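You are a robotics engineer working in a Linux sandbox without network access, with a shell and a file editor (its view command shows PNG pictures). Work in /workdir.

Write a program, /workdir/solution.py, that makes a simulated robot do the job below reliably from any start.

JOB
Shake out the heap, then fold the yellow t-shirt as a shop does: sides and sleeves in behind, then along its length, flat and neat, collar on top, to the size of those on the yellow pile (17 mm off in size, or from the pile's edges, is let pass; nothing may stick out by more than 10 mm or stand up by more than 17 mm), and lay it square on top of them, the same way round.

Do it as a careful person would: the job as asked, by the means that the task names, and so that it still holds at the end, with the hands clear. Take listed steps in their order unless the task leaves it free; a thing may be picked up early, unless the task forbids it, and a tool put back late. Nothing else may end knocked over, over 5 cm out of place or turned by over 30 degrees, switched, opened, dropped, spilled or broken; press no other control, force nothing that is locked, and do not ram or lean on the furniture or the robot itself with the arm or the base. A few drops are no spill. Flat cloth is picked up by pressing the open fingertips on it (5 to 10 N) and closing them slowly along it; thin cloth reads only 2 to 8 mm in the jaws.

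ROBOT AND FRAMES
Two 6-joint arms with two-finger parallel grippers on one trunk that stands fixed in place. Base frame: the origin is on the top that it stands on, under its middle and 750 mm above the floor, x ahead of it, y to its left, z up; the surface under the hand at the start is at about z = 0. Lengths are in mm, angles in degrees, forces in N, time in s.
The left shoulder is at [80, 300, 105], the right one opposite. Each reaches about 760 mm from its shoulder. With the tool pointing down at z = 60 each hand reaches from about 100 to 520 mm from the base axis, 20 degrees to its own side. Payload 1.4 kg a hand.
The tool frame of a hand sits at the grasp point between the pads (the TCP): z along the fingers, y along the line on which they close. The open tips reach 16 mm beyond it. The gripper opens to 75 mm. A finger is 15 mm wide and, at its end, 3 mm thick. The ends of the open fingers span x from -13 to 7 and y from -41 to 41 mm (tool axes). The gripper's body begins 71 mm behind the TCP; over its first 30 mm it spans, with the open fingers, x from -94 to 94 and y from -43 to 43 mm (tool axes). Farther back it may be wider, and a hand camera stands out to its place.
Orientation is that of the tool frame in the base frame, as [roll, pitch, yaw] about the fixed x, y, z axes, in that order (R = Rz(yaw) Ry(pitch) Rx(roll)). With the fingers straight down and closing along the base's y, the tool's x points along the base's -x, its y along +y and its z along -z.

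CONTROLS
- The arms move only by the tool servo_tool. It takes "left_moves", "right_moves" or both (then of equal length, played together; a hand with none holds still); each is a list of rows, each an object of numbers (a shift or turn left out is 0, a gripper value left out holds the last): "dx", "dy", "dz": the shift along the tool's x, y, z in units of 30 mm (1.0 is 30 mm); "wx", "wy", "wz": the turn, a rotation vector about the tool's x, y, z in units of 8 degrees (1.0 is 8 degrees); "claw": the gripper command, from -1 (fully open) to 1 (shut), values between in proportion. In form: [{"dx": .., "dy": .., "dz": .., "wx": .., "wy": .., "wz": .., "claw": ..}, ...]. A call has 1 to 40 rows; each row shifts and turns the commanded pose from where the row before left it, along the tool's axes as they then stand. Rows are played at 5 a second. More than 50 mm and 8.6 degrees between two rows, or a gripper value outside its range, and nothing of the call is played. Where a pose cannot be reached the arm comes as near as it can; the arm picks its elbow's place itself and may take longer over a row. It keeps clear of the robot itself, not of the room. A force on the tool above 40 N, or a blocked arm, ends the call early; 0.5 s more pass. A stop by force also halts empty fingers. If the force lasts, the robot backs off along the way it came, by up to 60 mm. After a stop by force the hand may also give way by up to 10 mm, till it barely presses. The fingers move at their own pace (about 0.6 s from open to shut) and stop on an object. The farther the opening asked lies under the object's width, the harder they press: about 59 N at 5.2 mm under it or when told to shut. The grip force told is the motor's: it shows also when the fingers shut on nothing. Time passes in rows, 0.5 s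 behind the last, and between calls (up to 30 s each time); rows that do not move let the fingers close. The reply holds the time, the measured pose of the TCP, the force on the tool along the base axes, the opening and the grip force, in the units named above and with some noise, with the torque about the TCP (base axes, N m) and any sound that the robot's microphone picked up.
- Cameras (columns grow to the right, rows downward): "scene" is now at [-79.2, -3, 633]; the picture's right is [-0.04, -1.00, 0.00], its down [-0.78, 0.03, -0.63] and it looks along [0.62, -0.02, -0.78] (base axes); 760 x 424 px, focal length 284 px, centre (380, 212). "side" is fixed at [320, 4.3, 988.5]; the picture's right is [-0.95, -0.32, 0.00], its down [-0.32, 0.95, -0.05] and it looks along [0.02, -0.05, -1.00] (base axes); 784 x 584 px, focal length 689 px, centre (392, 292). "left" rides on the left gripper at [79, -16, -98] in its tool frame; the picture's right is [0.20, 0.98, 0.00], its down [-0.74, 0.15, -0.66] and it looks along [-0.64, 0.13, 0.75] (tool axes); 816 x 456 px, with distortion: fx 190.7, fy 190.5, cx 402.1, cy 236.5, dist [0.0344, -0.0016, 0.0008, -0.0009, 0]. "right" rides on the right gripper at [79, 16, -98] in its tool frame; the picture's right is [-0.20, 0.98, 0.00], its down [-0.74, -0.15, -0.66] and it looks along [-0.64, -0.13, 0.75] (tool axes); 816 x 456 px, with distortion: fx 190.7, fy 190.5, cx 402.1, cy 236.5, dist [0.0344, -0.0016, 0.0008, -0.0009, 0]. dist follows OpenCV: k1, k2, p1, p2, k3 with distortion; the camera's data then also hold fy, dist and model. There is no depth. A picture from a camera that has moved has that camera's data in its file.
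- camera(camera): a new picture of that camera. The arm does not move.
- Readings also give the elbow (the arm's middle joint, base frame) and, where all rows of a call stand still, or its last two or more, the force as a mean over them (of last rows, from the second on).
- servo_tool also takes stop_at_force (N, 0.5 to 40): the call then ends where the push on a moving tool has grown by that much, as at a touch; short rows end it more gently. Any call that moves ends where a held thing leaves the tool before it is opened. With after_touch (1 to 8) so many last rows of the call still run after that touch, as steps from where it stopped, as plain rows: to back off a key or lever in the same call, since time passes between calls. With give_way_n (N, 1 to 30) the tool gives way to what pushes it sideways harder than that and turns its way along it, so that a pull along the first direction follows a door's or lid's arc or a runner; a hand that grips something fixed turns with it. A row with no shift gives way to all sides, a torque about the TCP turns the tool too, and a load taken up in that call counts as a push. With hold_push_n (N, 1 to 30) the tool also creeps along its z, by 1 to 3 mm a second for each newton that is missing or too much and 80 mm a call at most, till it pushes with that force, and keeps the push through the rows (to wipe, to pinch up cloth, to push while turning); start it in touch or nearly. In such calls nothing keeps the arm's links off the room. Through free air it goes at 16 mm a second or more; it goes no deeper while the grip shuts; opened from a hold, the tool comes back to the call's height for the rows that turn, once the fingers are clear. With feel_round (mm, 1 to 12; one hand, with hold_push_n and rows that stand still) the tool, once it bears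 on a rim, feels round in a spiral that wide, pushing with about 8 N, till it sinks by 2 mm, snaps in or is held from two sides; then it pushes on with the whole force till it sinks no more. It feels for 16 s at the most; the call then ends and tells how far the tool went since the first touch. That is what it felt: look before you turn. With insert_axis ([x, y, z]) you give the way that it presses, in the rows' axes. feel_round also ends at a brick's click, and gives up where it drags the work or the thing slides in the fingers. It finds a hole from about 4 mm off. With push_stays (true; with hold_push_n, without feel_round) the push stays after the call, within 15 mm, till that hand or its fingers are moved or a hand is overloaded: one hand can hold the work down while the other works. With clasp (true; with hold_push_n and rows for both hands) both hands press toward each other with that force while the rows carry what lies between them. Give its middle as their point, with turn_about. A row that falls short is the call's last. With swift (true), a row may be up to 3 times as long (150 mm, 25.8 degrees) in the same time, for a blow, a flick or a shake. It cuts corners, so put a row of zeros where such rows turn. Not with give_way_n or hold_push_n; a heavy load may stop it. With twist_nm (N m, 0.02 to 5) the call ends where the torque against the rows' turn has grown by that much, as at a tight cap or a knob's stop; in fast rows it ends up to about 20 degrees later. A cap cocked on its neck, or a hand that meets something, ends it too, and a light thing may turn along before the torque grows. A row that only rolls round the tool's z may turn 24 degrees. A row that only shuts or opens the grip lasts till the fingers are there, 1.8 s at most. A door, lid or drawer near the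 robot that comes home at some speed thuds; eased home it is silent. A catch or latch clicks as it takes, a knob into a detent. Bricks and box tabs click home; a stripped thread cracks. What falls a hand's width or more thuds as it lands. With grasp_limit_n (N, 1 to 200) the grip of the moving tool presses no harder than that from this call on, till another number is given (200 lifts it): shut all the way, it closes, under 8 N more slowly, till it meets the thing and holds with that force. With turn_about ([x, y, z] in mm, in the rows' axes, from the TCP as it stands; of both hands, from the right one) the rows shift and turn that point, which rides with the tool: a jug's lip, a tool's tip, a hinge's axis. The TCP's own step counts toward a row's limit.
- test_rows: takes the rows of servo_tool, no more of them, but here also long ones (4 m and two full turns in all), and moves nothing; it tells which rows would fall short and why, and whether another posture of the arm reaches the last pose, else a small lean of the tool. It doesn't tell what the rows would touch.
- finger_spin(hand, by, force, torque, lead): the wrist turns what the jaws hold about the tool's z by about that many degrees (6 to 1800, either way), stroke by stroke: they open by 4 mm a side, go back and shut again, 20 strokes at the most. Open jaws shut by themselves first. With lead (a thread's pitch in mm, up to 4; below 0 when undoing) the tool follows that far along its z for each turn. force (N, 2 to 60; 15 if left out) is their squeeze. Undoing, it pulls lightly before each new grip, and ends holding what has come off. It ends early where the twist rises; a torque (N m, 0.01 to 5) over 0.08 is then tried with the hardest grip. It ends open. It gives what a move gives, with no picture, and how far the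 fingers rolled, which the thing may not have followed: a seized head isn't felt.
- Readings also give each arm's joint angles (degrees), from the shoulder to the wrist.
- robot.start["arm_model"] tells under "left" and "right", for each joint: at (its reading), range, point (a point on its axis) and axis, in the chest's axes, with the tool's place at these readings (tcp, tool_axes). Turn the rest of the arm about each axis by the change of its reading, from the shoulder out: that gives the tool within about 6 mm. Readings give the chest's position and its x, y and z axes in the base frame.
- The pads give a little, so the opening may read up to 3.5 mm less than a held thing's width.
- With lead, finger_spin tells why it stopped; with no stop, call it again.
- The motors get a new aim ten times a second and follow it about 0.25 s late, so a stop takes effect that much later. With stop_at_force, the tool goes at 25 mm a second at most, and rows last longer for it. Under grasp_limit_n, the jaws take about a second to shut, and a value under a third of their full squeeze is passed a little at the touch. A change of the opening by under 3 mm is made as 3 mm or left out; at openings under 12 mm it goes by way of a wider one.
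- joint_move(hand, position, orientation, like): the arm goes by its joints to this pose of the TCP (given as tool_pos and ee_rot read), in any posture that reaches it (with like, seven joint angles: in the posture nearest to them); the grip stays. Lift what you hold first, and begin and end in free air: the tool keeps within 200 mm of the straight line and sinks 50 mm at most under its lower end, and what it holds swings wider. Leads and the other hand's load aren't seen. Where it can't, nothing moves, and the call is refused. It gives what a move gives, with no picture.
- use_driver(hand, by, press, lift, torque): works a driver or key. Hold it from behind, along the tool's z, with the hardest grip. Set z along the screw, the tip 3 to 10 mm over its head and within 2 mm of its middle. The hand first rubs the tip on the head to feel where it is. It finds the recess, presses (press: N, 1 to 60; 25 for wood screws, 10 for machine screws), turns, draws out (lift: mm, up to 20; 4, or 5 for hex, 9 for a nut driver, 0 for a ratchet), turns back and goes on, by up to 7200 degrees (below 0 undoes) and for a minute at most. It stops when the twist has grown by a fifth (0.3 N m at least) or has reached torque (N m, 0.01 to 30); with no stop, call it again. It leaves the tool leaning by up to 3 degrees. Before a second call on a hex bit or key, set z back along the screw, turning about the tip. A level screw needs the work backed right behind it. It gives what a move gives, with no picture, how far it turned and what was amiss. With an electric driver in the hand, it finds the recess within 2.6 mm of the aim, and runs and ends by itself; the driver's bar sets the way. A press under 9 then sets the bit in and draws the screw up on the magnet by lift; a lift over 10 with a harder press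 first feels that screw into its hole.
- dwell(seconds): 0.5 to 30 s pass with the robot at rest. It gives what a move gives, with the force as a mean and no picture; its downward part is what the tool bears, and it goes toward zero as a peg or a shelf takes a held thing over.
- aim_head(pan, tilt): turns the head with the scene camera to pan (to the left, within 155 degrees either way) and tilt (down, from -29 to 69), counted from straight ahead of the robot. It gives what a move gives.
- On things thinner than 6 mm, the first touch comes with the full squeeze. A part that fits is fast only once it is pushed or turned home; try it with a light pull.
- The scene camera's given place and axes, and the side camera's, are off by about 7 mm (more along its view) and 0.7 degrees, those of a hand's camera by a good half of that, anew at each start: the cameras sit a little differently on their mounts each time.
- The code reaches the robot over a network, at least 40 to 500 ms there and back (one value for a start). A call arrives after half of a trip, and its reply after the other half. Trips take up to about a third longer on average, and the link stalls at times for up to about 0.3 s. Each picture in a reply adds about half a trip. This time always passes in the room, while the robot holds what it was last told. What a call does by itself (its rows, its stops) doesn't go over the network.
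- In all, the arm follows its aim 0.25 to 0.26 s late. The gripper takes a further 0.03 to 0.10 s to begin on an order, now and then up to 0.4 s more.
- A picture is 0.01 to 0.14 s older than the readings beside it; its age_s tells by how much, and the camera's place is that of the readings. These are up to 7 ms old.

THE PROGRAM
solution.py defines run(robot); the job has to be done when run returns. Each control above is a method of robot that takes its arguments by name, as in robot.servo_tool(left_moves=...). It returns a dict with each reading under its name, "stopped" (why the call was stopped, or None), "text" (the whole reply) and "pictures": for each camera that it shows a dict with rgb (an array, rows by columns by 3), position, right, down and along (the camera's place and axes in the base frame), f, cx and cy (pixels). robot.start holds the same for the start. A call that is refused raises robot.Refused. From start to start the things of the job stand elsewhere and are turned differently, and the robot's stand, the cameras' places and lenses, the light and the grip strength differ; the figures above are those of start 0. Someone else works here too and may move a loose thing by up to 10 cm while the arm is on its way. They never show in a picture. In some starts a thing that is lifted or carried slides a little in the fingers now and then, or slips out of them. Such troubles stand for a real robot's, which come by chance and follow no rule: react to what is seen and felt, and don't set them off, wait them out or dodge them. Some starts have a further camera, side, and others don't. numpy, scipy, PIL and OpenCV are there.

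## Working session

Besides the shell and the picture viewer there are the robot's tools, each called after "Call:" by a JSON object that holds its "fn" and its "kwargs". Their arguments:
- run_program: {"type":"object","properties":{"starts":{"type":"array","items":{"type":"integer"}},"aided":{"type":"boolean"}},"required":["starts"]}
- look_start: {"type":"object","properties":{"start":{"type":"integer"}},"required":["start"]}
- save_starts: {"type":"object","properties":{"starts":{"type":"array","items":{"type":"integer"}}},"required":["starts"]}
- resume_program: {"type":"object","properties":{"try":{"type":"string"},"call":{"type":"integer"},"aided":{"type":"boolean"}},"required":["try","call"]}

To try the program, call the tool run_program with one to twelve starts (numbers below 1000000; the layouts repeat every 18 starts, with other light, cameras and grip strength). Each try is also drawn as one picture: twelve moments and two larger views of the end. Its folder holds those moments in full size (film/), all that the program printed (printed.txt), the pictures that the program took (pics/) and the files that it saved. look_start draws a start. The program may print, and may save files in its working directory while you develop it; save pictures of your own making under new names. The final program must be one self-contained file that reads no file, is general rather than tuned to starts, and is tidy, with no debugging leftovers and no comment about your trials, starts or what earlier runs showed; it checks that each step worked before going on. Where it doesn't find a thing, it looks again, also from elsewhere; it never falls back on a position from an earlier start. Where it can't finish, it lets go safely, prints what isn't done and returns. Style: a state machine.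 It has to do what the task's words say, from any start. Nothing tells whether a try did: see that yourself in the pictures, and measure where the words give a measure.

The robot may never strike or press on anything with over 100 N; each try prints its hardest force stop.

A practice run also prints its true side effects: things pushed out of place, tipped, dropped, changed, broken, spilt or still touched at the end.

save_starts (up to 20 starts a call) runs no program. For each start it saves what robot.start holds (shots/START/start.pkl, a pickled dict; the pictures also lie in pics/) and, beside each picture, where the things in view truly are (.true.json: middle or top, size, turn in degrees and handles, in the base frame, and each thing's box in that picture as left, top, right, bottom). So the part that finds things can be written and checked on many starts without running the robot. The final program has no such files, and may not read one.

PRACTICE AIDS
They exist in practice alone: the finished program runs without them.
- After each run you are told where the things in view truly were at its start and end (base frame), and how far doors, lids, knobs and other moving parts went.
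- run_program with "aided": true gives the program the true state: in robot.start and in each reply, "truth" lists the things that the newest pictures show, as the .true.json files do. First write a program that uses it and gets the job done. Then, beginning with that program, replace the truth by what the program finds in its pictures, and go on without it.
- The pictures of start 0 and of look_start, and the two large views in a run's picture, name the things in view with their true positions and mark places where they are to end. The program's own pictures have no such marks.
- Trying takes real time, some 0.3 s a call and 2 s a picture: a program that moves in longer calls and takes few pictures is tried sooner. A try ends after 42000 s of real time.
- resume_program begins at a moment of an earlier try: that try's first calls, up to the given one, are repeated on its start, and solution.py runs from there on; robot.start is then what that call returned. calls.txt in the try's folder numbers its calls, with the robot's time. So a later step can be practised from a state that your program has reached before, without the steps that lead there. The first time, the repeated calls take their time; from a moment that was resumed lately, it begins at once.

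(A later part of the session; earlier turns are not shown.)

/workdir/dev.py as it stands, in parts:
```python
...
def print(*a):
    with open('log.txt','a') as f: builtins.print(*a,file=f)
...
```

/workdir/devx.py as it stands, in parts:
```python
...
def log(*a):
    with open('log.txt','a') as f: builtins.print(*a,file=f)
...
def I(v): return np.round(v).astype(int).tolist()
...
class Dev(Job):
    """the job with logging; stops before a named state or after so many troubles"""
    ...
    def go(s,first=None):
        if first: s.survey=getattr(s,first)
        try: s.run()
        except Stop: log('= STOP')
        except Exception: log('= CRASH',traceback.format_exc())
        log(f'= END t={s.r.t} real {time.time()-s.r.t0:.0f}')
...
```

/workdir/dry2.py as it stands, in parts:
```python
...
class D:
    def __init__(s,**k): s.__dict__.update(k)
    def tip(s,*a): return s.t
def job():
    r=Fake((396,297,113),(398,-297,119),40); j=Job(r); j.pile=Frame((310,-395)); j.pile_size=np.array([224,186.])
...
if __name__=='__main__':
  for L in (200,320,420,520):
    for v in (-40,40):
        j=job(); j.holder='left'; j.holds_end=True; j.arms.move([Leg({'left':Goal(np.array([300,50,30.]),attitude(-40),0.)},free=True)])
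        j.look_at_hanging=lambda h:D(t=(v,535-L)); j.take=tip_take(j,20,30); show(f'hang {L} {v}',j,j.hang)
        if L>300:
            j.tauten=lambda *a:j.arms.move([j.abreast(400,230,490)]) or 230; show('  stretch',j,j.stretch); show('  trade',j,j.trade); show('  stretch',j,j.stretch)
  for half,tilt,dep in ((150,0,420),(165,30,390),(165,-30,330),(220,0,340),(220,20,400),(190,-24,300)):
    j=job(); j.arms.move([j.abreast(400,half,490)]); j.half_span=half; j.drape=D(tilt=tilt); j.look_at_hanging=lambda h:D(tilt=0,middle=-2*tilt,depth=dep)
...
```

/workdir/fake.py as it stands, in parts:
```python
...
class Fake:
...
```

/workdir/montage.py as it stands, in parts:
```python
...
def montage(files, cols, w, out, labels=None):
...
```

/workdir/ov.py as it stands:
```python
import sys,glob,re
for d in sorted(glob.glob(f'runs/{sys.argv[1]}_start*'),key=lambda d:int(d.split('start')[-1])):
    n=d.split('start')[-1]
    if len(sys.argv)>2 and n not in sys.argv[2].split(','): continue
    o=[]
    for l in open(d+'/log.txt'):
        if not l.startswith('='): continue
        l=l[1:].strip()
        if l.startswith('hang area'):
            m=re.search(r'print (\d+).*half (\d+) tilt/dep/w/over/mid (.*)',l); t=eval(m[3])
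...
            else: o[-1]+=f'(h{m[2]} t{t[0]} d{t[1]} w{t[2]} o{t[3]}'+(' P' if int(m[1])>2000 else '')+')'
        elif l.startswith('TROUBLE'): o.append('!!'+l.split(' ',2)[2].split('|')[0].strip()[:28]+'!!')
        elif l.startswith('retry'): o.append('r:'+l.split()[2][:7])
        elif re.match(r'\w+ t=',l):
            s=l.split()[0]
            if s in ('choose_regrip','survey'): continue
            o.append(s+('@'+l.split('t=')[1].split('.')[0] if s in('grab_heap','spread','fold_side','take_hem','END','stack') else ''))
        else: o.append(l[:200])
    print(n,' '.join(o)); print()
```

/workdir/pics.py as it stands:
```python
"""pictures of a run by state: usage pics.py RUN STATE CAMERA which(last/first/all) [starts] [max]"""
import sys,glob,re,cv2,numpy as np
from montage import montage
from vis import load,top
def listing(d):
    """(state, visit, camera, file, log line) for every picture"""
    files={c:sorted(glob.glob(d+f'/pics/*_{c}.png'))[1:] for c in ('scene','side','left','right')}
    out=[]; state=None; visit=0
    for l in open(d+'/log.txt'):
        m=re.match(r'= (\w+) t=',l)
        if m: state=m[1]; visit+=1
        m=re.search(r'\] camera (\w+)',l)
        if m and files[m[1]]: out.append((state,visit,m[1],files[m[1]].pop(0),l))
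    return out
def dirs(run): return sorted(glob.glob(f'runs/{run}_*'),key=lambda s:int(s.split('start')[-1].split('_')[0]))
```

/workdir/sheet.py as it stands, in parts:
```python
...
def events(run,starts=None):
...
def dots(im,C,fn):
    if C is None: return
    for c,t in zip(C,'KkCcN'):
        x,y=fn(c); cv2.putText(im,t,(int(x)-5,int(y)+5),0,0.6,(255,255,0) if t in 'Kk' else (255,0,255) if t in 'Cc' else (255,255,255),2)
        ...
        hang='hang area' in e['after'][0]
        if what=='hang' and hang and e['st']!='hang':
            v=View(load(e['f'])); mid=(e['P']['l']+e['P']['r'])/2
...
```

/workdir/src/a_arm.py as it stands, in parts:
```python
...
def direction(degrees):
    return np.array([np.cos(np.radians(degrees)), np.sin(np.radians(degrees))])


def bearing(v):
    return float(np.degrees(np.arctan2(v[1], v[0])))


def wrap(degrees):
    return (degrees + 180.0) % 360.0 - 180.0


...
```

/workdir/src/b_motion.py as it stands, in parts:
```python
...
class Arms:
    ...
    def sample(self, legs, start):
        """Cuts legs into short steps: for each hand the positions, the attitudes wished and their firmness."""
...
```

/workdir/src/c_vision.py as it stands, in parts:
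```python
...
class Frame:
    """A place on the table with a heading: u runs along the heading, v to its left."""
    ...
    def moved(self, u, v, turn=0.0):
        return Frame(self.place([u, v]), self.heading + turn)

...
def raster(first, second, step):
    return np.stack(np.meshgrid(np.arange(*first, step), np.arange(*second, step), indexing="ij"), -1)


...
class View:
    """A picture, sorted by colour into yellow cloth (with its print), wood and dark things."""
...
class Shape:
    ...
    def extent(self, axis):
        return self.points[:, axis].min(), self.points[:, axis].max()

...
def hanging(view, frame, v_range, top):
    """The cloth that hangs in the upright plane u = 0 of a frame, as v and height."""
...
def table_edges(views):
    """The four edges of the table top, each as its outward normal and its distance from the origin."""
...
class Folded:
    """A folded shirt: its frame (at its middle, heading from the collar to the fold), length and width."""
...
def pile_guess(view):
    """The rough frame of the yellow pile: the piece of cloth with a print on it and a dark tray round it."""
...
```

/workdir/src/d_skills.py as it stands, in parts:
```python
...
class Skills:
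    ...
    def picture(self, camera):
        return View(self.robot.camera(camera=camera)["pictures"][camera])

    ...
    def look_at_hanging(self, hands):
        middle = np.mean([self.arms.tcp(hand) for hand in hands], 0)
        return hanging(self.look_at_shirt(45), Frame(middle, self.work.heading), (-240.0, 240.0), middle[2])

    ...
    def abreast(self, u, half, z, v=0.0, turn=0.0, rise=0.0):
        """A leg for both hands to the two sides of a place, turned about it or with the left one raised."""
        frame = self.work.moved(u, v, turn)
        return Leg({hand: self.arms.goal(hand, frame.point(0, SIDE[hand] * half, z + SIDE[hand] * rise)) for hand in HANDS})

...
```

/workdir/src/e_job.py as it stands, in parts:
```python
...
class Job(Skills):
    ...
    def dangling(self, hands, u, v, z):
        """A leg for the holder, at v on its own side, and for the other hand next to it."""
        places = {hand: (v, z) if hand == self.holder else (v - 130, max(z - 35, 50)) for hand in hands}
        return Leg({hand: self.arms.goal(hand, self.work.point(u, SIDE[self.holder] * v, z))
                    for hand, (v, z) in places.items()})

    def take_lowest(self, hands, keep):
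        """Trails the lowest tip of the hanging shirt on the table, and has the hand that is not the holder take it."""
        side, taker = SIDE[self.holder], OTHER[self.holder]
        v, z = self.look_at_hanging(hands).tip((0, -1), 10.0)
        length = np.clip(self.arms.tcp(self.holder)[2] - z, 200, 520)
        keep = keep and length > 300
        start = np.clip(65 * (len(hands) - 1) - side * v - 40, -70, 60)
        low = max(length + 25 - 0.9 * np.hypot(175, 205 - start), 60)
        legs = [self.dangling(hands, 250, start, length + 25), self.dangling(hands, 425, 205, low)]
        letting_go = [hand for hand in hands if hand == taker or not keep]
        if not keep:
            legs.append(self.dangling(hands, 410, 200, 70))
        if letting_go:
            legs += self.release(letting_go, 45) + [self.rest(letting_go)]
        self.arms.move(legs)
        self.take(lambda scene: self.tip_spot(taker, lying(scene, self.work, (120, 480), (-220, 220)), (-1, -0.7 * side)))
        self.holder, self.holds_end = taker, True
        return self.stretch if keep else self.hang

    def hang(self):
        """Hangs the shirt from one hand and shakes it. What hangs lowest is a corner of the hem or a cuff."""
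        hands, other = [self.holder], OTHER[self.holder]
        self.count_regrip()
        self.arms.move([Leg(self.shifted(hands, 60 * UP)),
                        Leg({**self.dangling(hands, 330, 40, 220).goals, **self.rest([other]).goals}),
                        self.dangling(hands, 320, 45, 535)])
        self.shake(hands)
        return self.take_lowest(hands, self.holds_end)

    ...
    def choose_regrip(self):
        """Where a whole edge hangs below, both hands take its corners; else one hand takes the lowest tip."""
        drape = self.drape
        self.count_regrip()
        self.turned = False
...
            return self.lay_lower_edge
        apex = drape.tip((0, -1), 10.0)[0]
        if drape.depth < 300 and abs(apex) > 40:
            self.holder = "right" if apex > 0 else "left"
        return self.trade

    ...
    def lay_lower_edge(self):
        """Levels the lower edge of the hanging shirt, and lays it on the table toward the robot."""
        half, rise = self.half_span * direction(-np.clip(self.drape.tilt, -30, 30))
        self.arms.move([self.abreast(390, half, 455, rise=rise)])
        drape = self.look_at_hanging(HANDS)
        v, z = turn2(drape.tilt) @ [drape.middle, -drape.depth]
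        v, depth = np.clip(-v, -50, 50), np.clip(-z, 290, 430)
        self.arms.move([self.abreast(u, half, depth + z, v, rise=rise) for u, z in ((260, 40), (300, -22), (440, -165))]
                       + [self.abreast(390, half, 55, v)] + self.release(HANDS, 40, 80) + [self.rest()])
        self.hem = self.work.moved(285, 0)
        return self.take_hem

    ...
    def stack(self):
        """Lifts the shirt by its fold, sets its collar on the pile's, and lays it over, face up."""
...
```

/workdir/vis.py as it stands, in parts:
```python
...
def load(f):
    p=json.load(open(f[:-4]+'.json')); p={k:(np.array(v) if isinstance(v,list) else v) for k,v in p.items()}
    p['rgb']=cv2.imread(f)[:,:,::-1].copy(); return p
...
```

View /workdir/v/a.png

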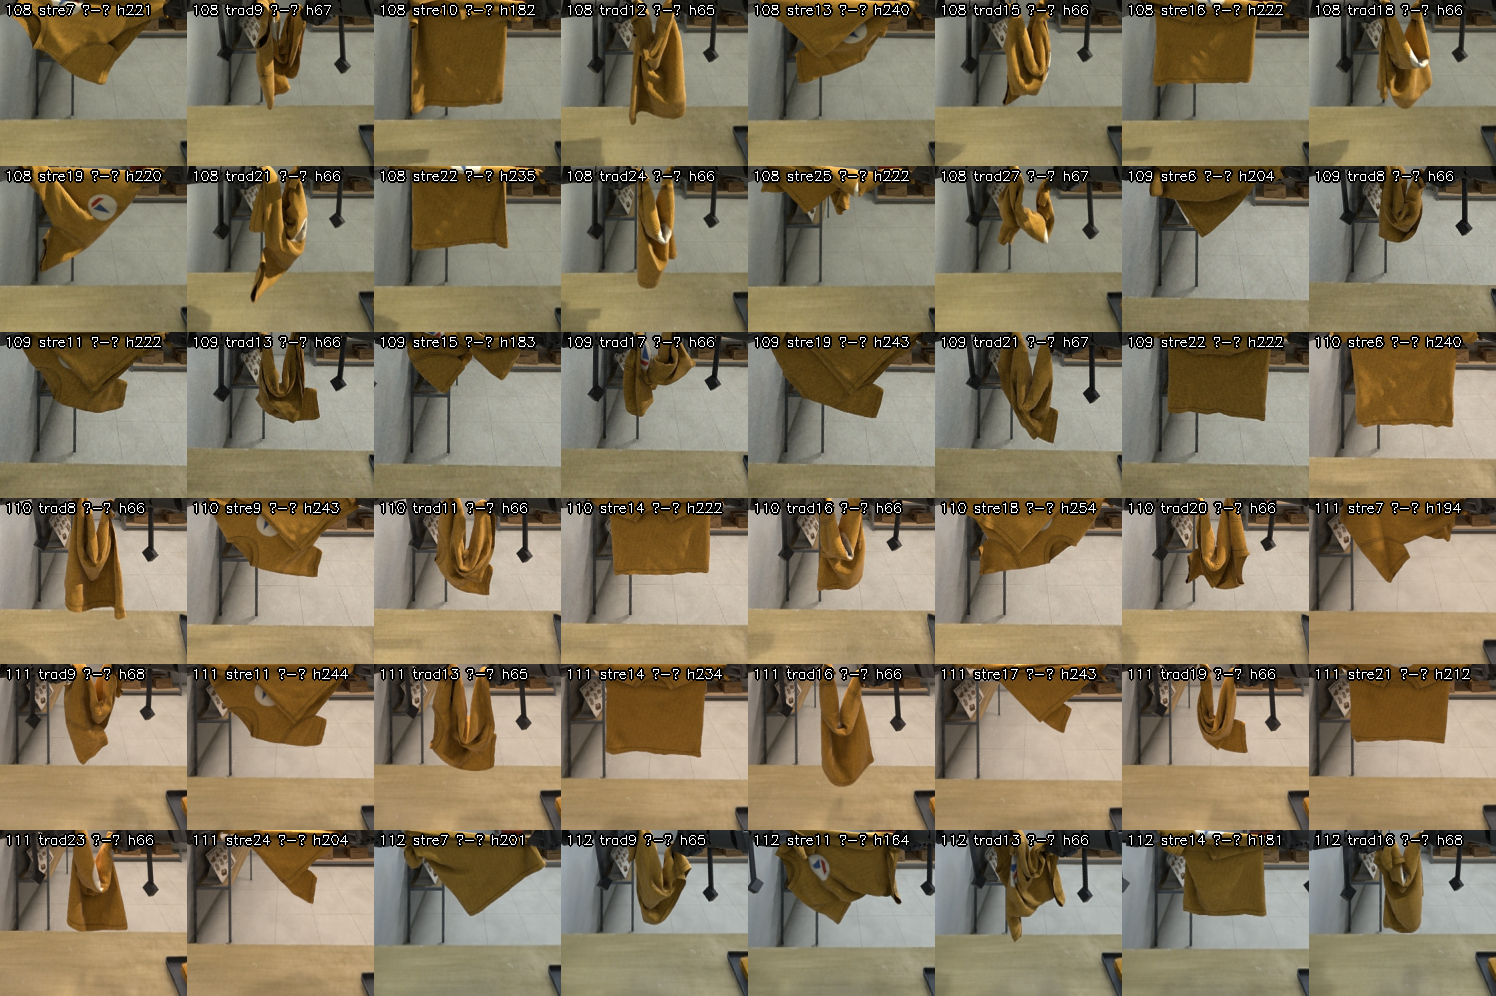

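```bash
cd /workdir && cat > hs.py <<'EOF'
"""hs.py RUN starts : one-hand hangs (front view) each followed by the top view before the pinch"""
from sheet import *
run=sys.argv[1]; starts=[int(x) for x in sys.argv[2].split(',')]; what=sys.argv[3].split(',') if len(sys.argv)>3 else ['hang']
ims=[];lab=[]
for e in events(run,starts):
    if e['cam']!='scene' or e['st'] not in what: continue
    if 'hang area' in e['after'][0]:
        v=View(load(e['f'])); hs=[p for p in e['P'].values() if p[2]>400]; mid=np.mean(hs,0)
        g=raster((-mid[2]-10,-mid[2]+530),(-200,200),2.0); pts=np.stack([np.full(g.shape[:2],mid[0]),-g[...,1],-g[...,0]],-1)
        im=np.clip(1.4*np.stack([v.sample(v.picture['rgb'][...,k],pts) for k in (2,1,0)],-1),0,255).astype(np.uint8)
        dots(im,e['C'],lambda c:((200-c[1])/2,(mid[2]+10-c[2])/2))
        ims.append(im); lab.append(f"{e['n']} {e['st'][:4]}{e['vis']}")
    elif lab and lab[-1].startswith(str(e['n'])) and ims[-1].shape[1]==200:
        txt='\n'.join(e['after']); ms=[eval(m) for m in re.findall(r'match \w+ (\[[-\d, ]+\])',txt)]
        im=np.clip(top(load(e['f']),(120,540),(-210,210),4,420/270,marks=ms)*1.3,0,255).astype(np.uint8)
        dots(im,e['C'],lambda c:((210-c[1])*270/420,(540-c[0])*270/420))
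        ims[-1]=np.hstack([ims[-1],cv2.resize(im,(270,270))]); lab[-1]+=' '+''.join(re.findall(r'offset (\[[-\d, ]+\])',txt)+re.findall(r' g(\d\.\d)/\d\d',txt)[:1])
ims=[i if i.shape[1]==470 else np.hstack([i,np.zeros((270,270,3),np.uint8)]) for i in ims]
if os.path.exists('v/a.png'): os.remove('v/a.png')
montage(ims[:30],5,320,'v/a.png',lab); print(len(ims))
EOF
python hs.py 044 109,117,125,115,123
```

```text
28
```

View /workdir/v/a.png

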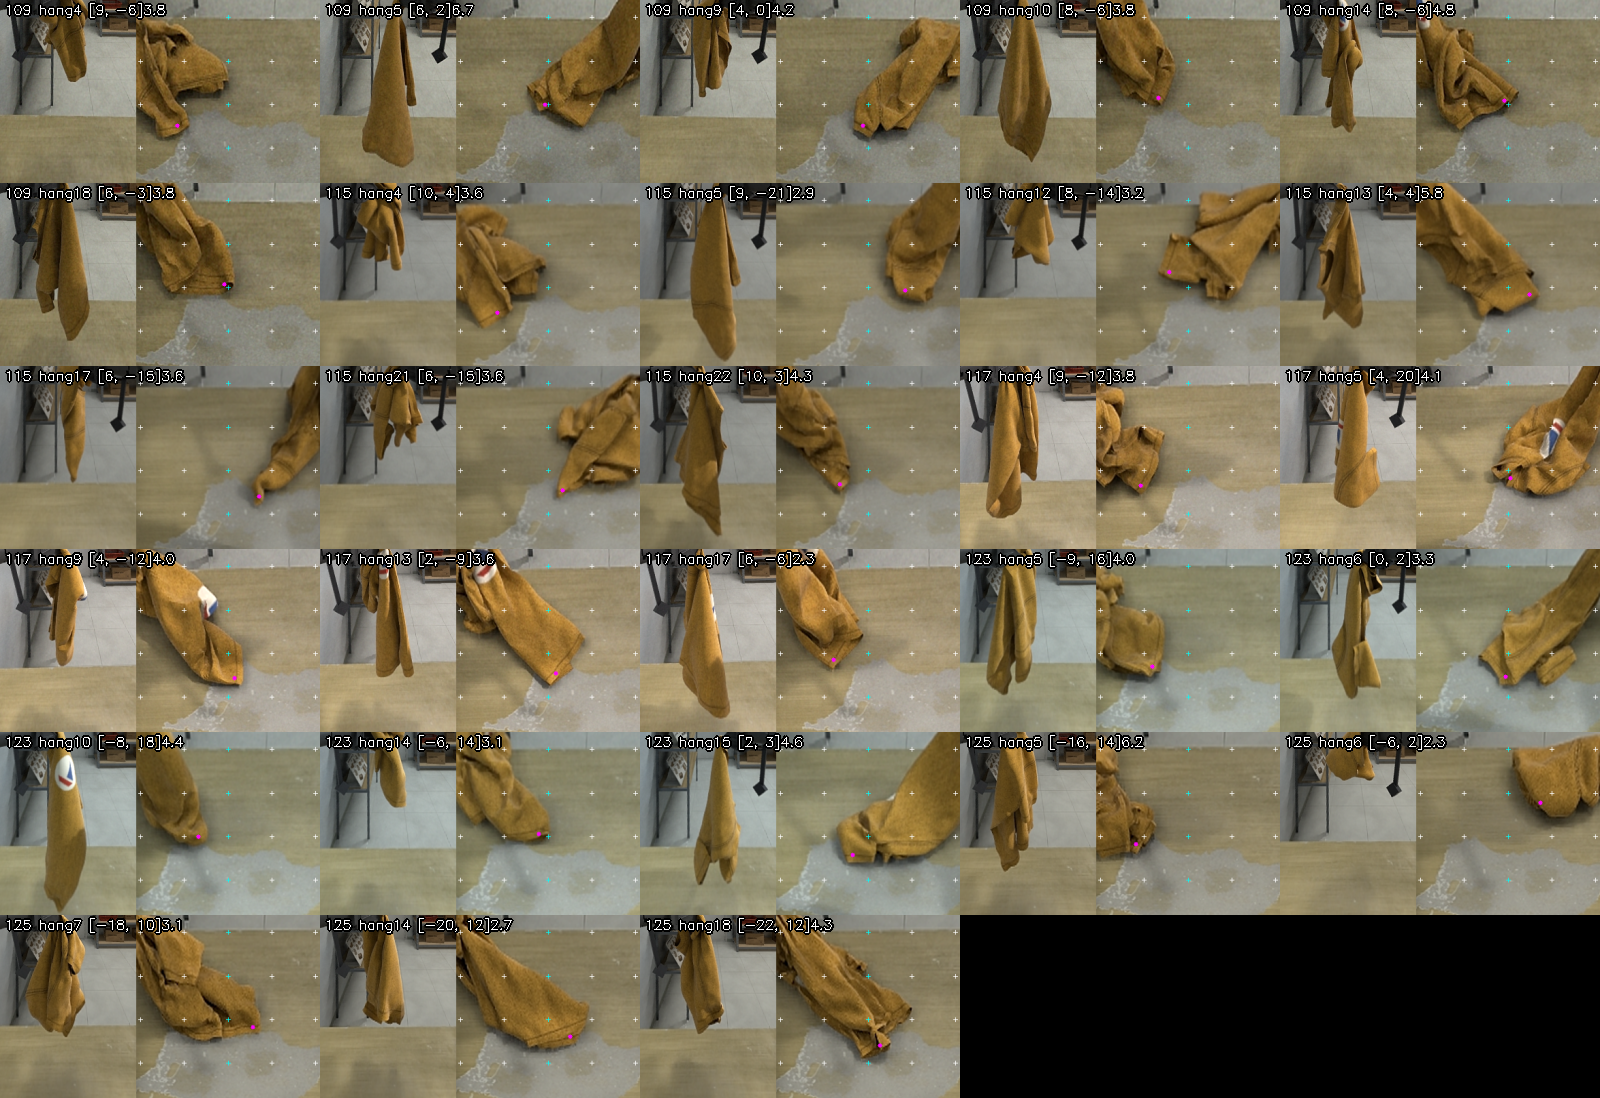

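```bash
cd /workdir && cat > /tmp/m.py <<'EOF'
import sys; sys.path.insert(0,'/workdir')
from sheet import *
rows={}
for e in events('043'):
    if e['cam']=='scene' and 'hang area' in e['after'][0] and e['C'] is not None:
        hs={h:p for h,p in e['P'].items() if p[2]>400}; mid=np.mean(list(hs.values()),0)
        low=e['C'][e['C'][:,2].argmin()]
        v=View(load(e['f'])); out=[]
        for off in (0,20,35,50):
            try: d=hanging(v,Frame(mid+[off,0,0],0),(-240.,240.),mid[2]); out.append(d.tip((0,-1),10)[1]-low[2])
            except Trouble: out.append(np.nan)
        k=e['st']+(''.join(hs) if len(hs)==1 else '')
        rows.setdefault(k,[]).append([*(low-mid)[:2],mid[2]-low[2],*out])
for k,r in rows.items():
    r=np.array(r); print(k,len(r),'median dx,dy,L, z err by offset',np.nanmedian(r,0),'iqr',np.subtract(*np.nanpercentile(r,[75,25],axis=0)))
    if k.startswith('hang'): print(I(np.sort(r[:,2])))
EOF
python /tmp/m.py
```

```text
hangl 29 median dx,dy,L, z err by offset [  8. -11. 339. -16. -37. -52. -69.] iqr [53. 42. 91. 36. 34. 34. 31.]
[201, 234, 240, 255, 255, 266, 272, 278, 293, 294, 296, 307, 311, 311, 339, 344, 347, 353, 358, 358, 369, 369, 370, 377, 379, 384, 387, 397, 420]
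hangr 19 median dx,dy,L, z err by offset [ 40.  35. 428. -22. -50. -71. -89.] iqr [72.  48.  67.  53.5 55.5 47.5 47. ]
[236, 310, 335, 381, 384, 397, 404, 421, 427, 428, 449, 450, 452, 456, 459, 462, 474, 477, 483]
stretch 37 median dx,dy,L, z err by offset [ -4. -39. 278. -12. -31. -45. -61.] iqr [ 39.   90.5 128.   28.   34.   38.   42. ]
take_hem 5 median dx,dy,L, z err by offset [ 34.  -54.  333.5 -20.  -41.  -56.  -71. ] iqr [ 29.  189.   43.5  62.   64.   64.   64. ]
```

```bash
cd /workdir && python - <<'EOF'
p='src/e_job.py'; s=open(p).read()
old=s[s.index("        v, z = self.look_at_hanging(hands).tip("):s.index("        letting_go = [")]
new='''        length = np.clip(self.arms.tcp(self.holder)[2] - self.look_at_hanging(hands).extent(1)[0], 200, 525)
        keep = keep and length > (390 if len(hands) == 1 else 225)
        start = np.array([250.0, -80.0 if len(hands) == 1 else -10.0])
        legs = [self.dangling(hands, *start + share * ([425, 210] - start), max(length + z, 60))
                for share, z in ((0.0, 25), (0.62, -65), (1.0, -200))]
'''
s=s.replace(old,new)
s=s.replace("self.dangling(hands, 320, 45, 535)","self.dangling(hands, 330, 20, 550)")
s=s.replace("if drape.depth > 300 and drape.breadth > 225 and drape.overhang < 55:","if drape.depth > 190 + 3.5 * abs(drape.tilt) and 225 < drape.breadth < 335 and drape.overhang < 45:")
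s=s.replace("half, rise = self.half_span * direction(","half, rise = (self.half_span - 14) * direction(")
s=s.replace("np.clip(-z, 290, 430)","np.clip(-z, 200, 430)")
s=s.replace("for u, z in ((260, 40), (300, -22), (440, -165))]\n                       + [self.abreast(390, half, 55, v)]","for u, z in ((255, 30), (350, -35), (435, -130))]\n                       + [self.abreast(400, min(half, 165), 50, v)]")
s=s.replace("self.hem = self.work.moved(285, 0)","self.hem = self.work.moved(295, 0)")
open(p,'w').write(s)
s=open('dry2.py').read()
s=s.replace("    def tip(s,*a): return s.t","    def tip(s,*a): return s.t\n    def extent(s,a): return s.t[1],0").replace("535-L","550-L").replace("((150,0,420),","((240,0,215),(225,4,260),(150,0,420),").replace("for v in (-40,40)","for v in (0,)").replace("(200,320,420,520)","(200,260,320,420,520)").replace("if L>300:","if L>220:")
open('dry2.py','w').write(s)
EOF
python dry2.py 2>/dev/null | cut -c1-250; grep -n "^=" runs/044_start110/log.txt | head -12;  sed -n 1,12p runs/044_start110/log.txt | cut -c1-150; sed -n 30,42p runs/044_start110/calls.txt | cut -c1-100
```

```text
hang 200 0 16.0s
hang 260 0 16.0s
  stretch 5.9s
  trade 14.7s
  stretch 5.9s
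hang 320 0 15.8s
  stretch 5.9s
  trade 14.3s
  stretch 5.9s
hang 420 0 13.8s
  stretch 5.9s
  trade 13.3s
  stretch 5.9s
hang 520 0 13.4s
  stretch 5.9s
  trade 12.5s
  stretch 5.9s
lay 240 0 215 5.6s
lay 225 4 260 5.8s
lay 150 0 420 5.8s
lay 165 30 390 6.8s
lay 165 -30 330 6.4s
lay 220 0 340 5.6s
lay 220 20 400 6.8s
lay 190 -24 300 6.6s
turn 8.3s
take [303, -30] 78.0 [[0, 0, -12], [0, 0, 148]] 14.7s
  trade 13.7s
take [285, -30] 90.0 [[10, 1, 5], [9, -4, 155]] 15.5s STRAIN 0.59 [right 0/51 [427, -30, -21, 9, -4, 155] slack 8 body 199]
  trade 13.7s
take [303, -30] 65.0 [[0, 0, -25], [0, 0, 145]] 13.9s
  trade 13.7s
take [285, 0] 0.0 [[0, 0, -90], [0, 0, 90]] 10.5s
  trade 13.7s
take [285, 30] 20.0 [[0, 0, -70], [0, 0, 110]] 11.1s
  trade 13.7s
take [115, 0] 0.0 [[0, 0, -55], [7, 7, 45]] 9.9s
  trade 13.7s
1:= survey t=0 #0
8:= park_tray t=6.1 #6
12:= grab_heap t=10.7 #9
19:= hang t=25.5 #15
24:=   hang area 21k print 0 at None depths [123, 210, 204, 117, 0, 0] half 0 tilt/dep/w/over/mid [40, 138, 114, 89, -132]
33:= hang t=48.4 #26
38:=   hang area 38k print 0 at None depths [0, 0, 478, 482, 484, 0] half 0 tilt/dep/w/over/mid [-4, 478, 90, 0, 55]
47:= stretch t=73.1 #37
58:=   hang area 78k print 0 at None depths [264, 255, 255, 258, 255, 264] half 240 tilt/dep/w/over/mid [0, 261, 294, -6, -6]
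59:= choose_regrip t=86.0 #47
60:= trade t=86.0 #47
63:=   hang area 44k print 0 at None depths [332, 340, 308, 316, 322, 0] half 240 tilt/dep/w/over/mid [8, 325, 186, 4, -47]
= survey t=0 #0
 #1 [1s t=1.6] aim_head  
 #2 [2s t=] camera scene 
 #3 [3s t=3.9] aim_head  
 #4 [4s t=] camera scene 
 #5 [5s t=6.1] aim_head  
 #6 [6s t=] camera scene 
= park_tray t=6.1 #6
 #7 [9s t=9.3]    | l8 [271,321,399] e[1,1,-1] a[62,6,5] F[0,0,-2] g74.9/0 | r8 [271,-320,398] e[1,0,-2] a[62,-6,-5] F[0,-1,-4] g74.9/0
 #8 [10s t=10.7] aim_head  
 #9 [10s t=] camera scene 
= grab_heap t=10.7 #9
30 56.0 s camera
31 59.4 s servo_tool
32 60.8 s aim_head
33 61.1 s camera
34 63.9 s servo_tool
35 64.2 s camera
36 66.1 s servo_tool
37 73.1 s servo_tool
38 76.7 s servo_tool
39 77.7 s servo_tool
40 78.7 s servo_tool
41 79.8 s servo_tool
42 80.8 s servo_tool
```

```bash
cd /workdir && cat >> devx.py <<'EOF'
def resumed_from(robot,run):
    """a Dev whose table edges and pile come from the pictures of an earlier run"""
    import sys; sys.path.insert(0,'/workdir')
    from vis import load
    j=Dev(robot); fs=sorted(glob.glob(f'/workdir/runs/{run}/pics/*_scene.png')); fs=[f for f in fs if '000_' not in f]
    j.edges=table_edges([View(load(f)) for f in fs[:3]]); j.arms.walls=[e for e in j.edges if abs(wrap(bearing(e[0])-150))<90]
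    n=sum(l.startswith('= park_tray') for l in open(f'/workdir/runs/{run}/log.txt'))
    for k,f in enumerate(fs[3:3+min(n,2)]):
        v=View(load(f)); g=pile_guess(v); found=Folded(v,g,(PILE_TOP-6,RIM_TOP)); j.pile=found.frame; j.pile_size=np.array([found.length+4,found.width])
        if k==0 and n>1: j.home=j.pile
    log('edges',[(round(bearing(e[0])),e[1]) for e in j.edges],'pile',I(j.pile.origin),round(j.pile.heading),j.pile_size)
    return j
EOF
cat > solution.py <<'EOF'
exec(open('/workdir/devx.py').read())
@guarded
def run(robot):
    j=resumed_from(robot,'044_start110'); j.limit=330; j.max_troubles=1
    j.half_span=240; j.drape=j.look_at_hanging(HANDS); j.go('choose_regrip')
EOF
mkdir -p /tmp/f_start0 && cd /tmp/f_start0 && python - <<'EOF'
import sys; sys.path.insert(0,'/workdir')
from fake import Fake
open('log.txt','w'); exec(open('/workdir/devx.py').read())
for n in (110,108,122): resumed_from(Fake(),f'044_start{n}')
print(open('log.txt').read())
EOF
```

```text
edges [(0, 515.0), (90, 539.0), (180, 244.99999999999994), (-90, 859.0)] pile [317, -408] -16 [234.2 180.9]
edges [(1, 549.1756664525232), (91, 481.23360192719554), (-179, 210.61322489013733), (-89, 895.6439849264167)] pile [324, -399] 0 [228.4 185.5]
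edges [(-45, 895.1971849821692), (45, 401.38181771802), (135, 432.6538956566621), (-135, 342.2274887854692)] pile [325, -393] 1 [221.4 181.6]
```

Call:
{"fn": "resume_program", "kwargs": {"try": "044_start110", "call": 47, "aided": true}}

```text
start 110: the program ran to its end; ended at 339 s after 140 calls; force stops 0; side effects: rs tee is still touched; picture: runs/045_start110/film.png
truly, at the start (base frame, mm): yellow t-shirt middle [352.0, 95.0, 33.0], its own corners (two of the hem, then the upper outer ends) [[365.0, 117.0, 1.0], [364.0, 65.0, 2.0], [399.0, 17.0, 1.0], [296.0, 136.0, 1.0]], the middle of its top edge [359.0, 70.0, 69.0], 18% lying open; folded yellow t-shirt middle [308.0, -399.0, 35.0], turned 72.0 degrees; folded yellow t-shirt middle [310.0, -394.0, 14.0], turned 70.0 degrees; stock tray middle [309.0, -396.0, 11.0], turned 71.0 degrees
truly, at the end (base frame, mm): yellow t-shirt middle [417.0, 50.0, 481.0], its own corners (two of the hem, then the upper outer ends) [[485.0, 102.0, 391.0], [443.0, 171.0, 442.0], [445.0, -100.0, 385.0], [395.0, 165.0, 389.0]], the middle of its top edge [419.0, -77.0, 448.0], 18% lying open
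```

```bash
cd /workdir; python ov.py 045; grep -v "aim_head" runs/045_start110/log.txt | cut -c1-190 | head -70; python sheet.py 045 take_hem,check_spread "" 4; cp v/a.png v/b.png; python sheet.py 045 hang "" 7
```

```text
edges [(0, 515.0), (90, 539.0), (180, 244.99999999999994), (-90, 859.0)] pile [317, -408] -16 [234.2 180.9]
 #2 [36s t=] camera scene  [[401,-152,223],[410,143,220],[397,232,486],[408,-232,486]] n[433,8,458] open 0.15 top 535.0
=   hang area 78k print 0 at None depths [264, 255, 255, 258, 258, 264] half 240 tilt/dep/w/over/mid [0, 261, 288, 0, -8]
= choose_regrip t=88.2 #2
= lay_lower_edge t=88.2 #2
 #3 [63s t=90.0]    | l3 [395,229,451] e[5,3,-4] a[72,-16,-13] F[2,-1,2] g3.4/53 | r3 [395,-231,451] e[5,-5,-4] a[72,16,13] F[2,1,5] g3.9/34
 #4 [68s t=] camera scene  [[405,-153,173],[419,144,171],[398,223,446],[406,-227,443]] n[440,9,405] open 0.14 top 487.0
=   hang area 79k print 0 at None depths [263, 260, 260, 263, 257, 263] half 240 tilt/dep/w/over/mid [2, 262, 294, -6, -13]
 #5 [143s t=95.8]    | l22 [335,330,231] e[5,10,1] a[26,2,4] F[-1,-2,-1] g40.3/0 | r22 [332,-331,228] e[2,-11,-2] a[26,-2,-4] F[0,1,0] g39.8/0
= take_hem t=95.8 #5
 #7 [145s t=] camera scene  [[273,-155,10],[297,135,2],[406,214,1],[404,-213,9]] n[493,10,2] open 0.5 top 45.0
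 #8 [150s t=101.3]    | l14 [314,151,48] e[15,11,0] a[0,0,-93] F[0,0,1] g34.3/0 | r14 [294,-158,48] e[11,-11,0] a[0,0,87] F[0,-1,2] g33.8/0
 #9 [151s t=] camera left 
    match left [299, 141] offset [-12, 4]
 #10 [151s t=] camera right 
    match right [284, -147] offset [-21, -2]
 #11 [174s t=104.2]    | l6 [304,154,19] e[16,9,10] a[0,0,-93] F[1,-1,10] g34.3/0 | r6 [275,-159,16] e[12,-11,6] a[0,0,87] F[-1,2,9] g33.8/0
 #12 [288s t=111.0]    | l5 [295,149,19] e[24,13,13] a[0,0,-93] F[0,1,10] g7.0/8 | r5 [269,-155,16] e[19,-18,11] a[0,0,87] F[1,0,10] g3.4/40
 #13 [343s t=114.8]    | l14 [427,161,486] e[7,9,-4] a[82,0,-90] F[-1,2,-4] g3.4/53 | r14 [429,-161,483] e[9,-9,-7] a[82,0,90] F[0,1,1] g3.4/40
 #14 [356s t=115.7]    | l1 [429,168,484] e[9,4,-6] a[82,0,-90] F[0,-2,2] g3.4/52 | r1 [430,-168,482] e[10,-5,-8] a[82,0,90] F[2,3,3] g3.4/39
 #15 [370s t=116.8]    | l1 [431,173,482] e[11,-3,-8] a[82,0,-90] F[-1,-2,-2] g3.4/53 | r1 [431,-174,481] e[11,2,-9] a[82,0,90] F[-2,1,-5] g3.4/39
 #16 [379s t=117.8]    | l1 [432,178,480] e[12,-10,-10] a[82,0,-90] F[1,-6,4] g3.4/53 | r1 [432,-178,478] e[12,9,-12] a[82,0,90] F[1,6,2] g3.4/38
    hem half [144, 172]
 #17 [396s t=119.4]    | l4 [433,177,486] e[13,-11,-4] a[82,0,-90] F[-1,-4,-2] g3.4/52 | r4 [432,-180,481] e[12,7,-9] a[82,0,90] F[-1,3,-2] g3.4/39
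 #19 [417s t=] camera scene  [[438,-171,482],[441,154,482],[484,162,201],[493,-152,184]] n[452,43,129] open 0.13 top 499.0
=   hang area 93k print 5904 at [21, 280] depths [313, 331, 340, 325, 316, 316] half 172 tilt/dep/w/over/mid [14, 326, 288, 50, -9]
= choose_regrip t=120.8 #19
= trade t=120.8 #19
 #20 [461s t=124.4]    | l12 [363,72,513] e[13,7,-7] a[68,-55,-39] F[-2,0,-5] g3.1/53 | r12 [363,-73,478] e[13,-8,-7] a[62,50,39] F[0,1,0] g3.4/39
 #21 [466s t=] camera scene  [[372,-61,483],[360,51,535],[425,68,249],[434,-39,198]] n[387,39,172] open 0.12 top 559.0
=   hang area 42k print 0 at None depths [0, 295, 331, 352, 352, 232] half 172 tilt/dep/w/over/mid [-40, 261, 150, 65, 197]
 #22 [556s t=131.1]    | l25 [433,222,173] e[8,12,0] a[14,-3,-14] F[0,0,-1] g3.1/53 | r25 [332,-331,230] e[2,-11,0] a[26,-2,-4] F[2,1,-2] g45.2/0
 #24 [585s t=] camera scene  [[481,30,12],[455,208,154],[389,121,1],[388,-48,6]] n[352,-15,14] open 0.32 top 177.0
 #25 [625s t=135.5]    | r9 [299,-26,45] e[17,-10,-3] a[0,0,26] F[4,3,1] g42.1/0
 #26 [630s t=] camera right 
    match right [300, -14] offset [-21, 3]
 #27 [665s t=137.8]    | r5 [297,-22,22] e[18,-11,17] a[0,0,26] F[2,2,12] g42.1/0
 #28 [721s t=140.5]    | r5 [284,-6,22] e[24,-5,17] a[0,0,26] F[0,0,10] g3.9/32
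= stretch t=140.5 #28
 #29 [807s t=144.1]    | l14 [408,140,484] e[8,10,-6] a[72,-36,-27] F[-1,0,-3] g3.1/53 | r14 [411,-140,481] e[11,-10,-9] a[72,36,27] F[-1,0,-2] g3.4/52
 #30 [825s t=145.1]    | l1 [408,159,487] e[8,9,-3] a[72,-36,-27] F[0,-2,-1] g3.1/53 | r1 [410,-160,485] e[10,-10,-5] a[72,36,27] F[3,2,4] g3.4/53
 #31 [846s t=146.1]    | l1 [407,178,487] e[7,8,-3] a[72,-36,-27] F[2,-2,5] g3.1/53 | r1 [409,-178,485] e[9,-8,-5] a[72,36,27] F[1,1,2] g3.4/54
 #32 [865s t=147.1]    | l1 [406,197,488] e[6,7,-2] a[72,-36,-27] F[0,-1,-2] g3.1/53 | r1 [408,-198,485] e[8,-8,-5] a[72,36,27] F[0,1,2] g3.6/53
 #33 [885s t=148.2]    | l1 [405,214,488] e[5,4,-2] a[72,-36,-27] F[1,-2,1] g3.1/53 | r1 [406,-214,485] e[6,-4,-5] a[72,36,27] F[3,2,5] g3.6/54
 #34 [903s t=149.1]    | l1 [401,227,488] e[1,-3,-2] a[72,-36,-27] F[0,-5,-4] g3.1/53 | r1 [402,-227,486] e[2,3,-4] a[72,36,27] F[0,4,-3] g3.6/53
 #35 [915s t=150.1]    | l1 [395,238,489] e[-5,-12,-1] a[72,-36,-27] F[-1,-7,-3] g3.1/52 | r1 [397,-238,489] e[-3,12,-1] a[72,36,27] F[-1,7,-3] g3.6/53
 #36 [930s t=151.8]    | l4 [393,239,491] e[-7,-11,1] a[72,-36,-27] F[-1,-6,-2] g3.1/53 | r4 [398,-239,489] e[-2,11,-1] a[72,36,27] F[1,5,-3] g3.6/53
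 #38 [948s t=] camera scene  [[461,52,334],[396,214,520],[441,21,348],[441,-221,433]] n[423,-201,492] open 0.2 top 535.0
=   hang area 26k print 2520 at [-75, 475] depths [53, 74, 98, 110, 110, 74] half 238 tilt/dep/w/over/mid [-12, 103, 276, 83, -68]
= choose_regrip t=153.2 #38
= trade t=153.2 #38
 #39 [966s t=155.4]    | l5 [363,74,480] e[13,10,-5] a[62,-50,-39] F[0,0,2] g3.1/52 | r5 [364,-74,510] e[14,-9,-10] a[68,55,39] F[3,-1,2] g3.4/53
 #40 [970s t=] camera scene  [[429,61,249],[367,49,506],[428,-2,254],[421,-80,469]] n[391,-46,510] open 0.11 top 542.0
=   hang area 17k print 0 at None depths [0, 58, 187, 205, 181, 0] half 238 tilt/dep/w/over/mid [-40, 155, 90, 125, 113]
 #41 [1033s t=164.2]    | l33 [333,330,228] e[3,10,-2] a[26,2,4] F[-2,1,-4] g45.0/0 | r33 [333,-330,228] e[3,-10,-2] a[26,-2,-4] F[2,0,2] g45.0/0
 #43 [1035s t=] camera scene  [[398,37,2],[473,-93,13],[407,-37,1],[443,-225,5]] n[458,-208,26] open 0.23 top 79.0
 #44 [1038s t=168.7]    | l9 [375,57,48] e[19,13,0] a[0,0,-50] F[-4,3,0] g42.1/0
 #45 [1041s t=] camera left 
    match left [368, 39] offset [-14, 9]
 #46 [1059s t=170.9]    | l5 [374,60,20] e[20,12,18] a[0,0,-50] F[3,-2,10] g42.1/0
 #47 [1121s t=177.7]    | l5 [360,45,20] e[25,9,18] a[0,0,-50] F[1,0,9] g3.6/12
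= hang t=177.7 #47
 #48 [1149s t=181.5]    | l15 [344,27,541] e[14,7,-9] a[65,-67,-46] F[-2,2,-6] g3.4/10 | r15 [333,-330,228] e[3,-10,-2] a[26,-2,-4] F[1,0,0] g45.0/0
 #49 [1159s t=183.2]    | l4 [344,28,542] e[14,8,-8] a[65,-67,-46] F[0,2,-2] g3.4/10
 #51 [1170s t=] camera scene  [[316,56,538],[386,34,394],[334,-72,146],[342,53,218]] n[388,0,183] open 0.1 top 579.0
=   hang area 43k print 0 at None depths [399, 414, 435, 420, 0, 0] half 238 tilt/dep/w/over/mid [-26, 397, 144, 34, 130]
 #52 [1194s t=188.7]    | l14 [432,223,235] e[7,13,0] a[26,-7,-14] F[1,-1,1] g3.4/10
 #54 [1207s t=] camera scene  [[396,251,209],[449,231,38],[328,-35,2],[357,134,3]] n[395,85,2] open 0.25 top 242.0
 #55 [1227s t=193.1]    | r9 [340,-21,44] e[17,-11,-4] a[0,0,52] F[1,0,1] g42.1/0
 #56 [1230s t=] camera right 
2Traceback (most recent call last):
  File "/workdir/ov.py", line 11, in <module>
    if o[-1].startswith(('hang','trade')): o[-1]+="(L%d)"%max(eval(re.search(r"depths (.*?])",l)[1]))
       ~^^^^
IndexError: list index out of range
Traceback (most recent call last):
  File "/workdir/sheet.py", line 32, in <module>
    v=View(load(e['f'])); mid=(e['P']['l']+e['P']['r'])/2
                               ~~~~~~^^^^^
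KeyError: 'l'
```

View /workdir/v/b.png

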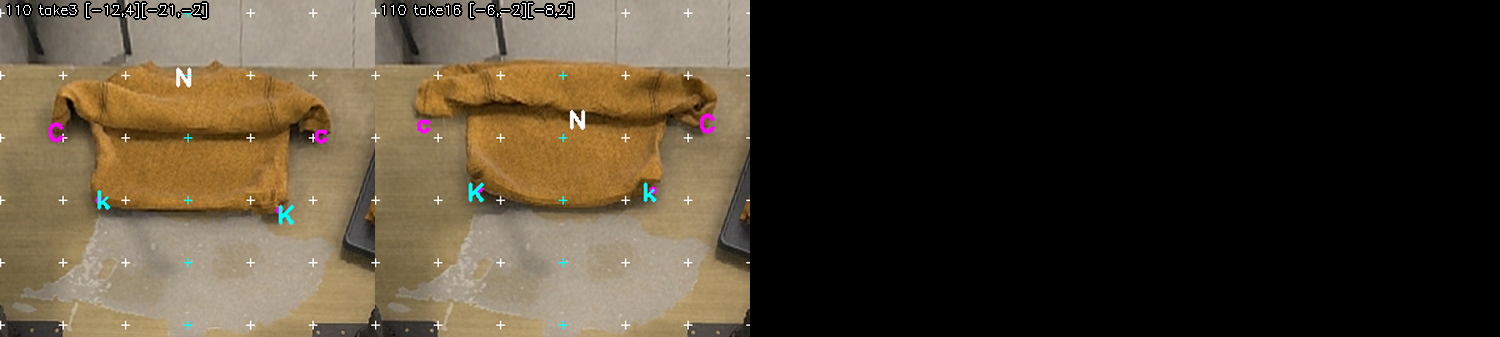

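View /workdir/v/a.png

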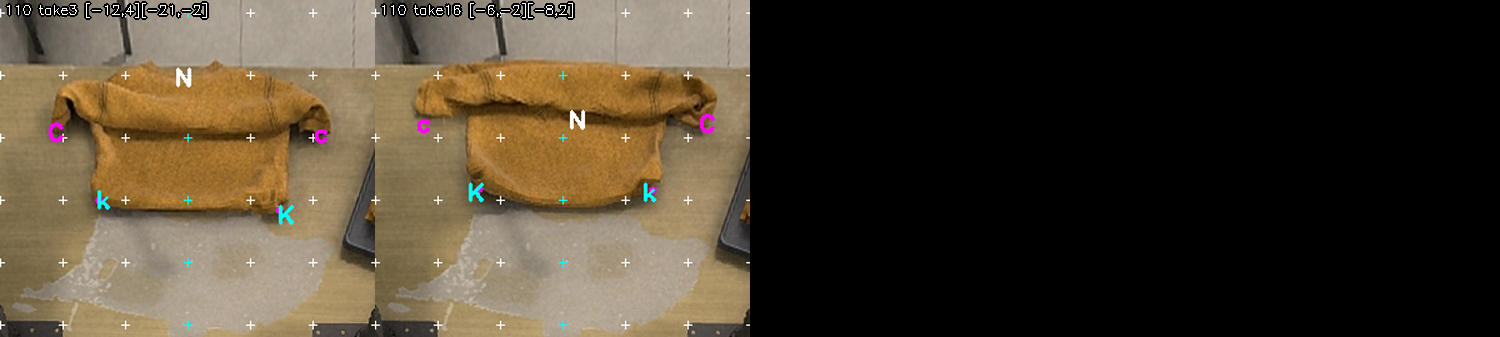

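```bash
cd /workdir && sed -i "s/        if what=='hang' and hang and e\['st'\]!='hang':/        if what=='hang' and hang and e['st'] not in ('hang','trade') and len(e['P'])==2:/" sheet.py && sed -i "s/^    o=\[\]/    o=['']/" ov.py && python ov.py 045; grep -h "hang area" runs/02[5-9]*/log.txt runs/030*/log.txt | cut -c1-120 | tail -8; ls runs/045_start110/pics | grep png | head -20 | tr '\n' ' '; python - <<'EOF'
import cv2,glob,numpy as np
fs=sorted(glob.glob('runs/045_start110/pics/*_scene.png'))
L=[l for l in open('runs/045_start110/log.txt') if 'camera scene' in l]
idx=[i for i,l in enumerate(L)]
from sheet import *
ev=[e for e in events('045') if e['st'] in('take_hem','lay_lower_edge')]
ims=[cv2.resize(cv2.imread(e['f'])[:330,130:630] if e['cam']=='scene' else cv2.imread(e['f'])[100:430,160:660],(500,330)) for e in ev]
montage([np.clip(i*1.3,0,255).astype(np.uint8) for i in ims],4,400,'v/a.png',[e['f'][-13:-4] for e in ev])
EOF
grep -A28 "= take_hem" runs/045_start110/log.txt | tail -26 | cut -c1-200
```

```text
110 (h240 t0 d261 w288 o0) lay_lower_edge(h240 t2 d262 w294 o-6) take_hem@95(h172 t14 d326 w288 o50 P) trade(L352) stretch(h238 t-12 d103 w276 o83 P) trade(L205) hang(L435) stretch(h252 t-26 d210 w336 o83) trade(L346) stretch(h259 t0 d228 w276 o9) lay_lower_edge(h259 t0 d234 w282 o0) take_hem@257(h166 t-28 d278 w234 o55) trade(L323) stretch(h220 t-12 d116 w228 o90) trade(L215) stretch(h160 t-2 d86 w294 o20) STOP END@338

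=   hang area 28k print 0 at None low [-24, 23] half 233
=   hang area 37k print 0 at None low [-57, 260] half 244
=   hang area 24k print 0 at None low [66, 152] half 244
=   hang area 98k print 5526 at [-52, 282] low [57, 146] half 174
=   hang area 92k print 5724 at [-56, 254] low [69, 146] half 174
=   hang area 100k print 5949 at [6, 222] low [-36, 80] half 0
=   hang area 105k print 6309 at [7, 216] low [-36, 71] half 0
=   hang area 98k print 6300 at [3, 213] depths [399, 408, 405, 393, 405, 393] half 142
060_scene.png 062_scene.png 064_scene.png 068_scene.png 070_left.png 071_right.png 083_scene.png 085_scene.png 089_scene.png 091_right.png 105_scene.png 107_scene.png 111_scene.png 113_left.png 120_scene.png 123_scene.png 125_right.png 141_scene.png 143_scene.png 146_scene.png  #96 [1667s t=262.5]    | l13 [320,153,47] e[15,10,-1] a[0,0,-91] F[1,0,1] g34.3/0 | r13 [308,-157,45] e[12,-12,-3] a[0,0,89] F[0,0,1] g34.3/0
 #97 [1669s t=] camera left 
    match left [317, 134] offset [-6, -2]
 #98 [1672s t=] camera right 
    match right [315, -144] offset [-8, 2]
 #99 [1683s t=265.1]    | l5 [328,143,19] e[17,10,12] a[0,0,-91] F[1,-2,10] g34.3/0 | r5 [319,-153,16] e[11,-11,8] a[0,0,89] F[0,2,9] g34.3/0
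 #100 [1701s t=267.5]    | l5 [319,137,20] e[25,15,14] a[0,0,-91] F[1,1,9] g4.4/53 | r5 [313,-148,15] e[17,-17,11] a[4,3,89] F[-1,-1,9] g3.4/53
 #101 [1735s t=271.2]    | l14 [429,154,485] e[9,8,-5] a[82,0,-90] F[1,-3,3] g4.2/53 | r14 [430,-157,483] e[10,-10,-7] a[82,0,90] F[-1,1,2] g3.1/53
 #102 [1743s t=272.2]    | l1 [430,162,484] e[10,3,-6] a[82,0,-90] F[0,-1,-1] g4.2/53 | r1 [431,-164,481] e[11,-5,-9] a[82,0,90] F[0,2,2] g3.1/53
 #103 [1748s t=273.2]    | l1 [431,167,482] e[11,-4,-8] a[82,0,-90] F[0,-4,1] g4.2/53 | r1 [432,-168,479] e[12,2,-11] a[82,0,90] F[0,1,-4] g3.1/53
 #104 [1754s t=274.2]    | l1 [433,170,478] e[13,-12,-12] a[82,0,-90] F[1,-5,2] g4.2/53 | r1 [433,-172,478] e[13,10,-12] a[82,0,90] F[2,5,2] g3.1/53
    hem half [139, 166]
 #105 [1766s t=275.7]    | l4 [435,173,482] e[15,-10,-8] a[82,0,-90] F[-2,-2,-2] g4.2/53 | r4 [435,-174,480] e[15,9,-10] a[82,0,90] F[0,5,-1] g3.1/53
 #106 [1774s t=277.1] aim_head  
 #107 [1776s t=] camera scene  [[446,174,487],[453,-153,478],[459,-178,220],[432,178,229]] n[445,8,159] open 0.16 top 493.0
=   hang area 77k print 0 at None depths [260, 284, 308, 302, 287, 266] half 166 tilt/dep/w/over/mid [-28, 278, 234, 55, 54]
= choose_regrip t=277.1 #107
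= trade t=277.1 #107
 #108 [1803s t=280.8]    | l12 [364,71,514] e[14,6,-6] a[68,-55,-39] F[2,-1,5] g3.9/53 | r12 [365,-74,477] e[15,-8,-8] a[62,50,39] F[1,2,7] g3.1/53
 #109 [1806s t=] camera scene  [[369,55,519],[381,-48,487],[419,-94,246],[426,82,289]] n[376,12,201] open 0.13 top 569.0
=   hang area 38k print 0 at None depths [167, 203, 290, 323, 266, 0] half 166 tilt/dep/w/over/mid [40, 252, 120, 58, -145]
 #110 [1862s t=287.9]    | l27 [435,223,142] e[10,13,1] a[10,-2,-14] F[-2,0,-1] g3.9/52 | r27 [333,-331,228] e[3,-11,-2] a[26,-2,-4] F[3,0,2] g44.5/0
 #111 [1873s t=289.2] aim_head  
 #112 [1876s t=] camera scene  [[435,219,119],[506,110,6],[430,-70,15],[387,152,1]] n[325,-40,8] open 0.3 top 162.0
 #113 [1896s t=292.3]    | r9 [316,-39,45] e[18,-11,-3] a[0,0,37] F[3,2,0] g41.6/0
 #114 [1898s t=] camera right 
```

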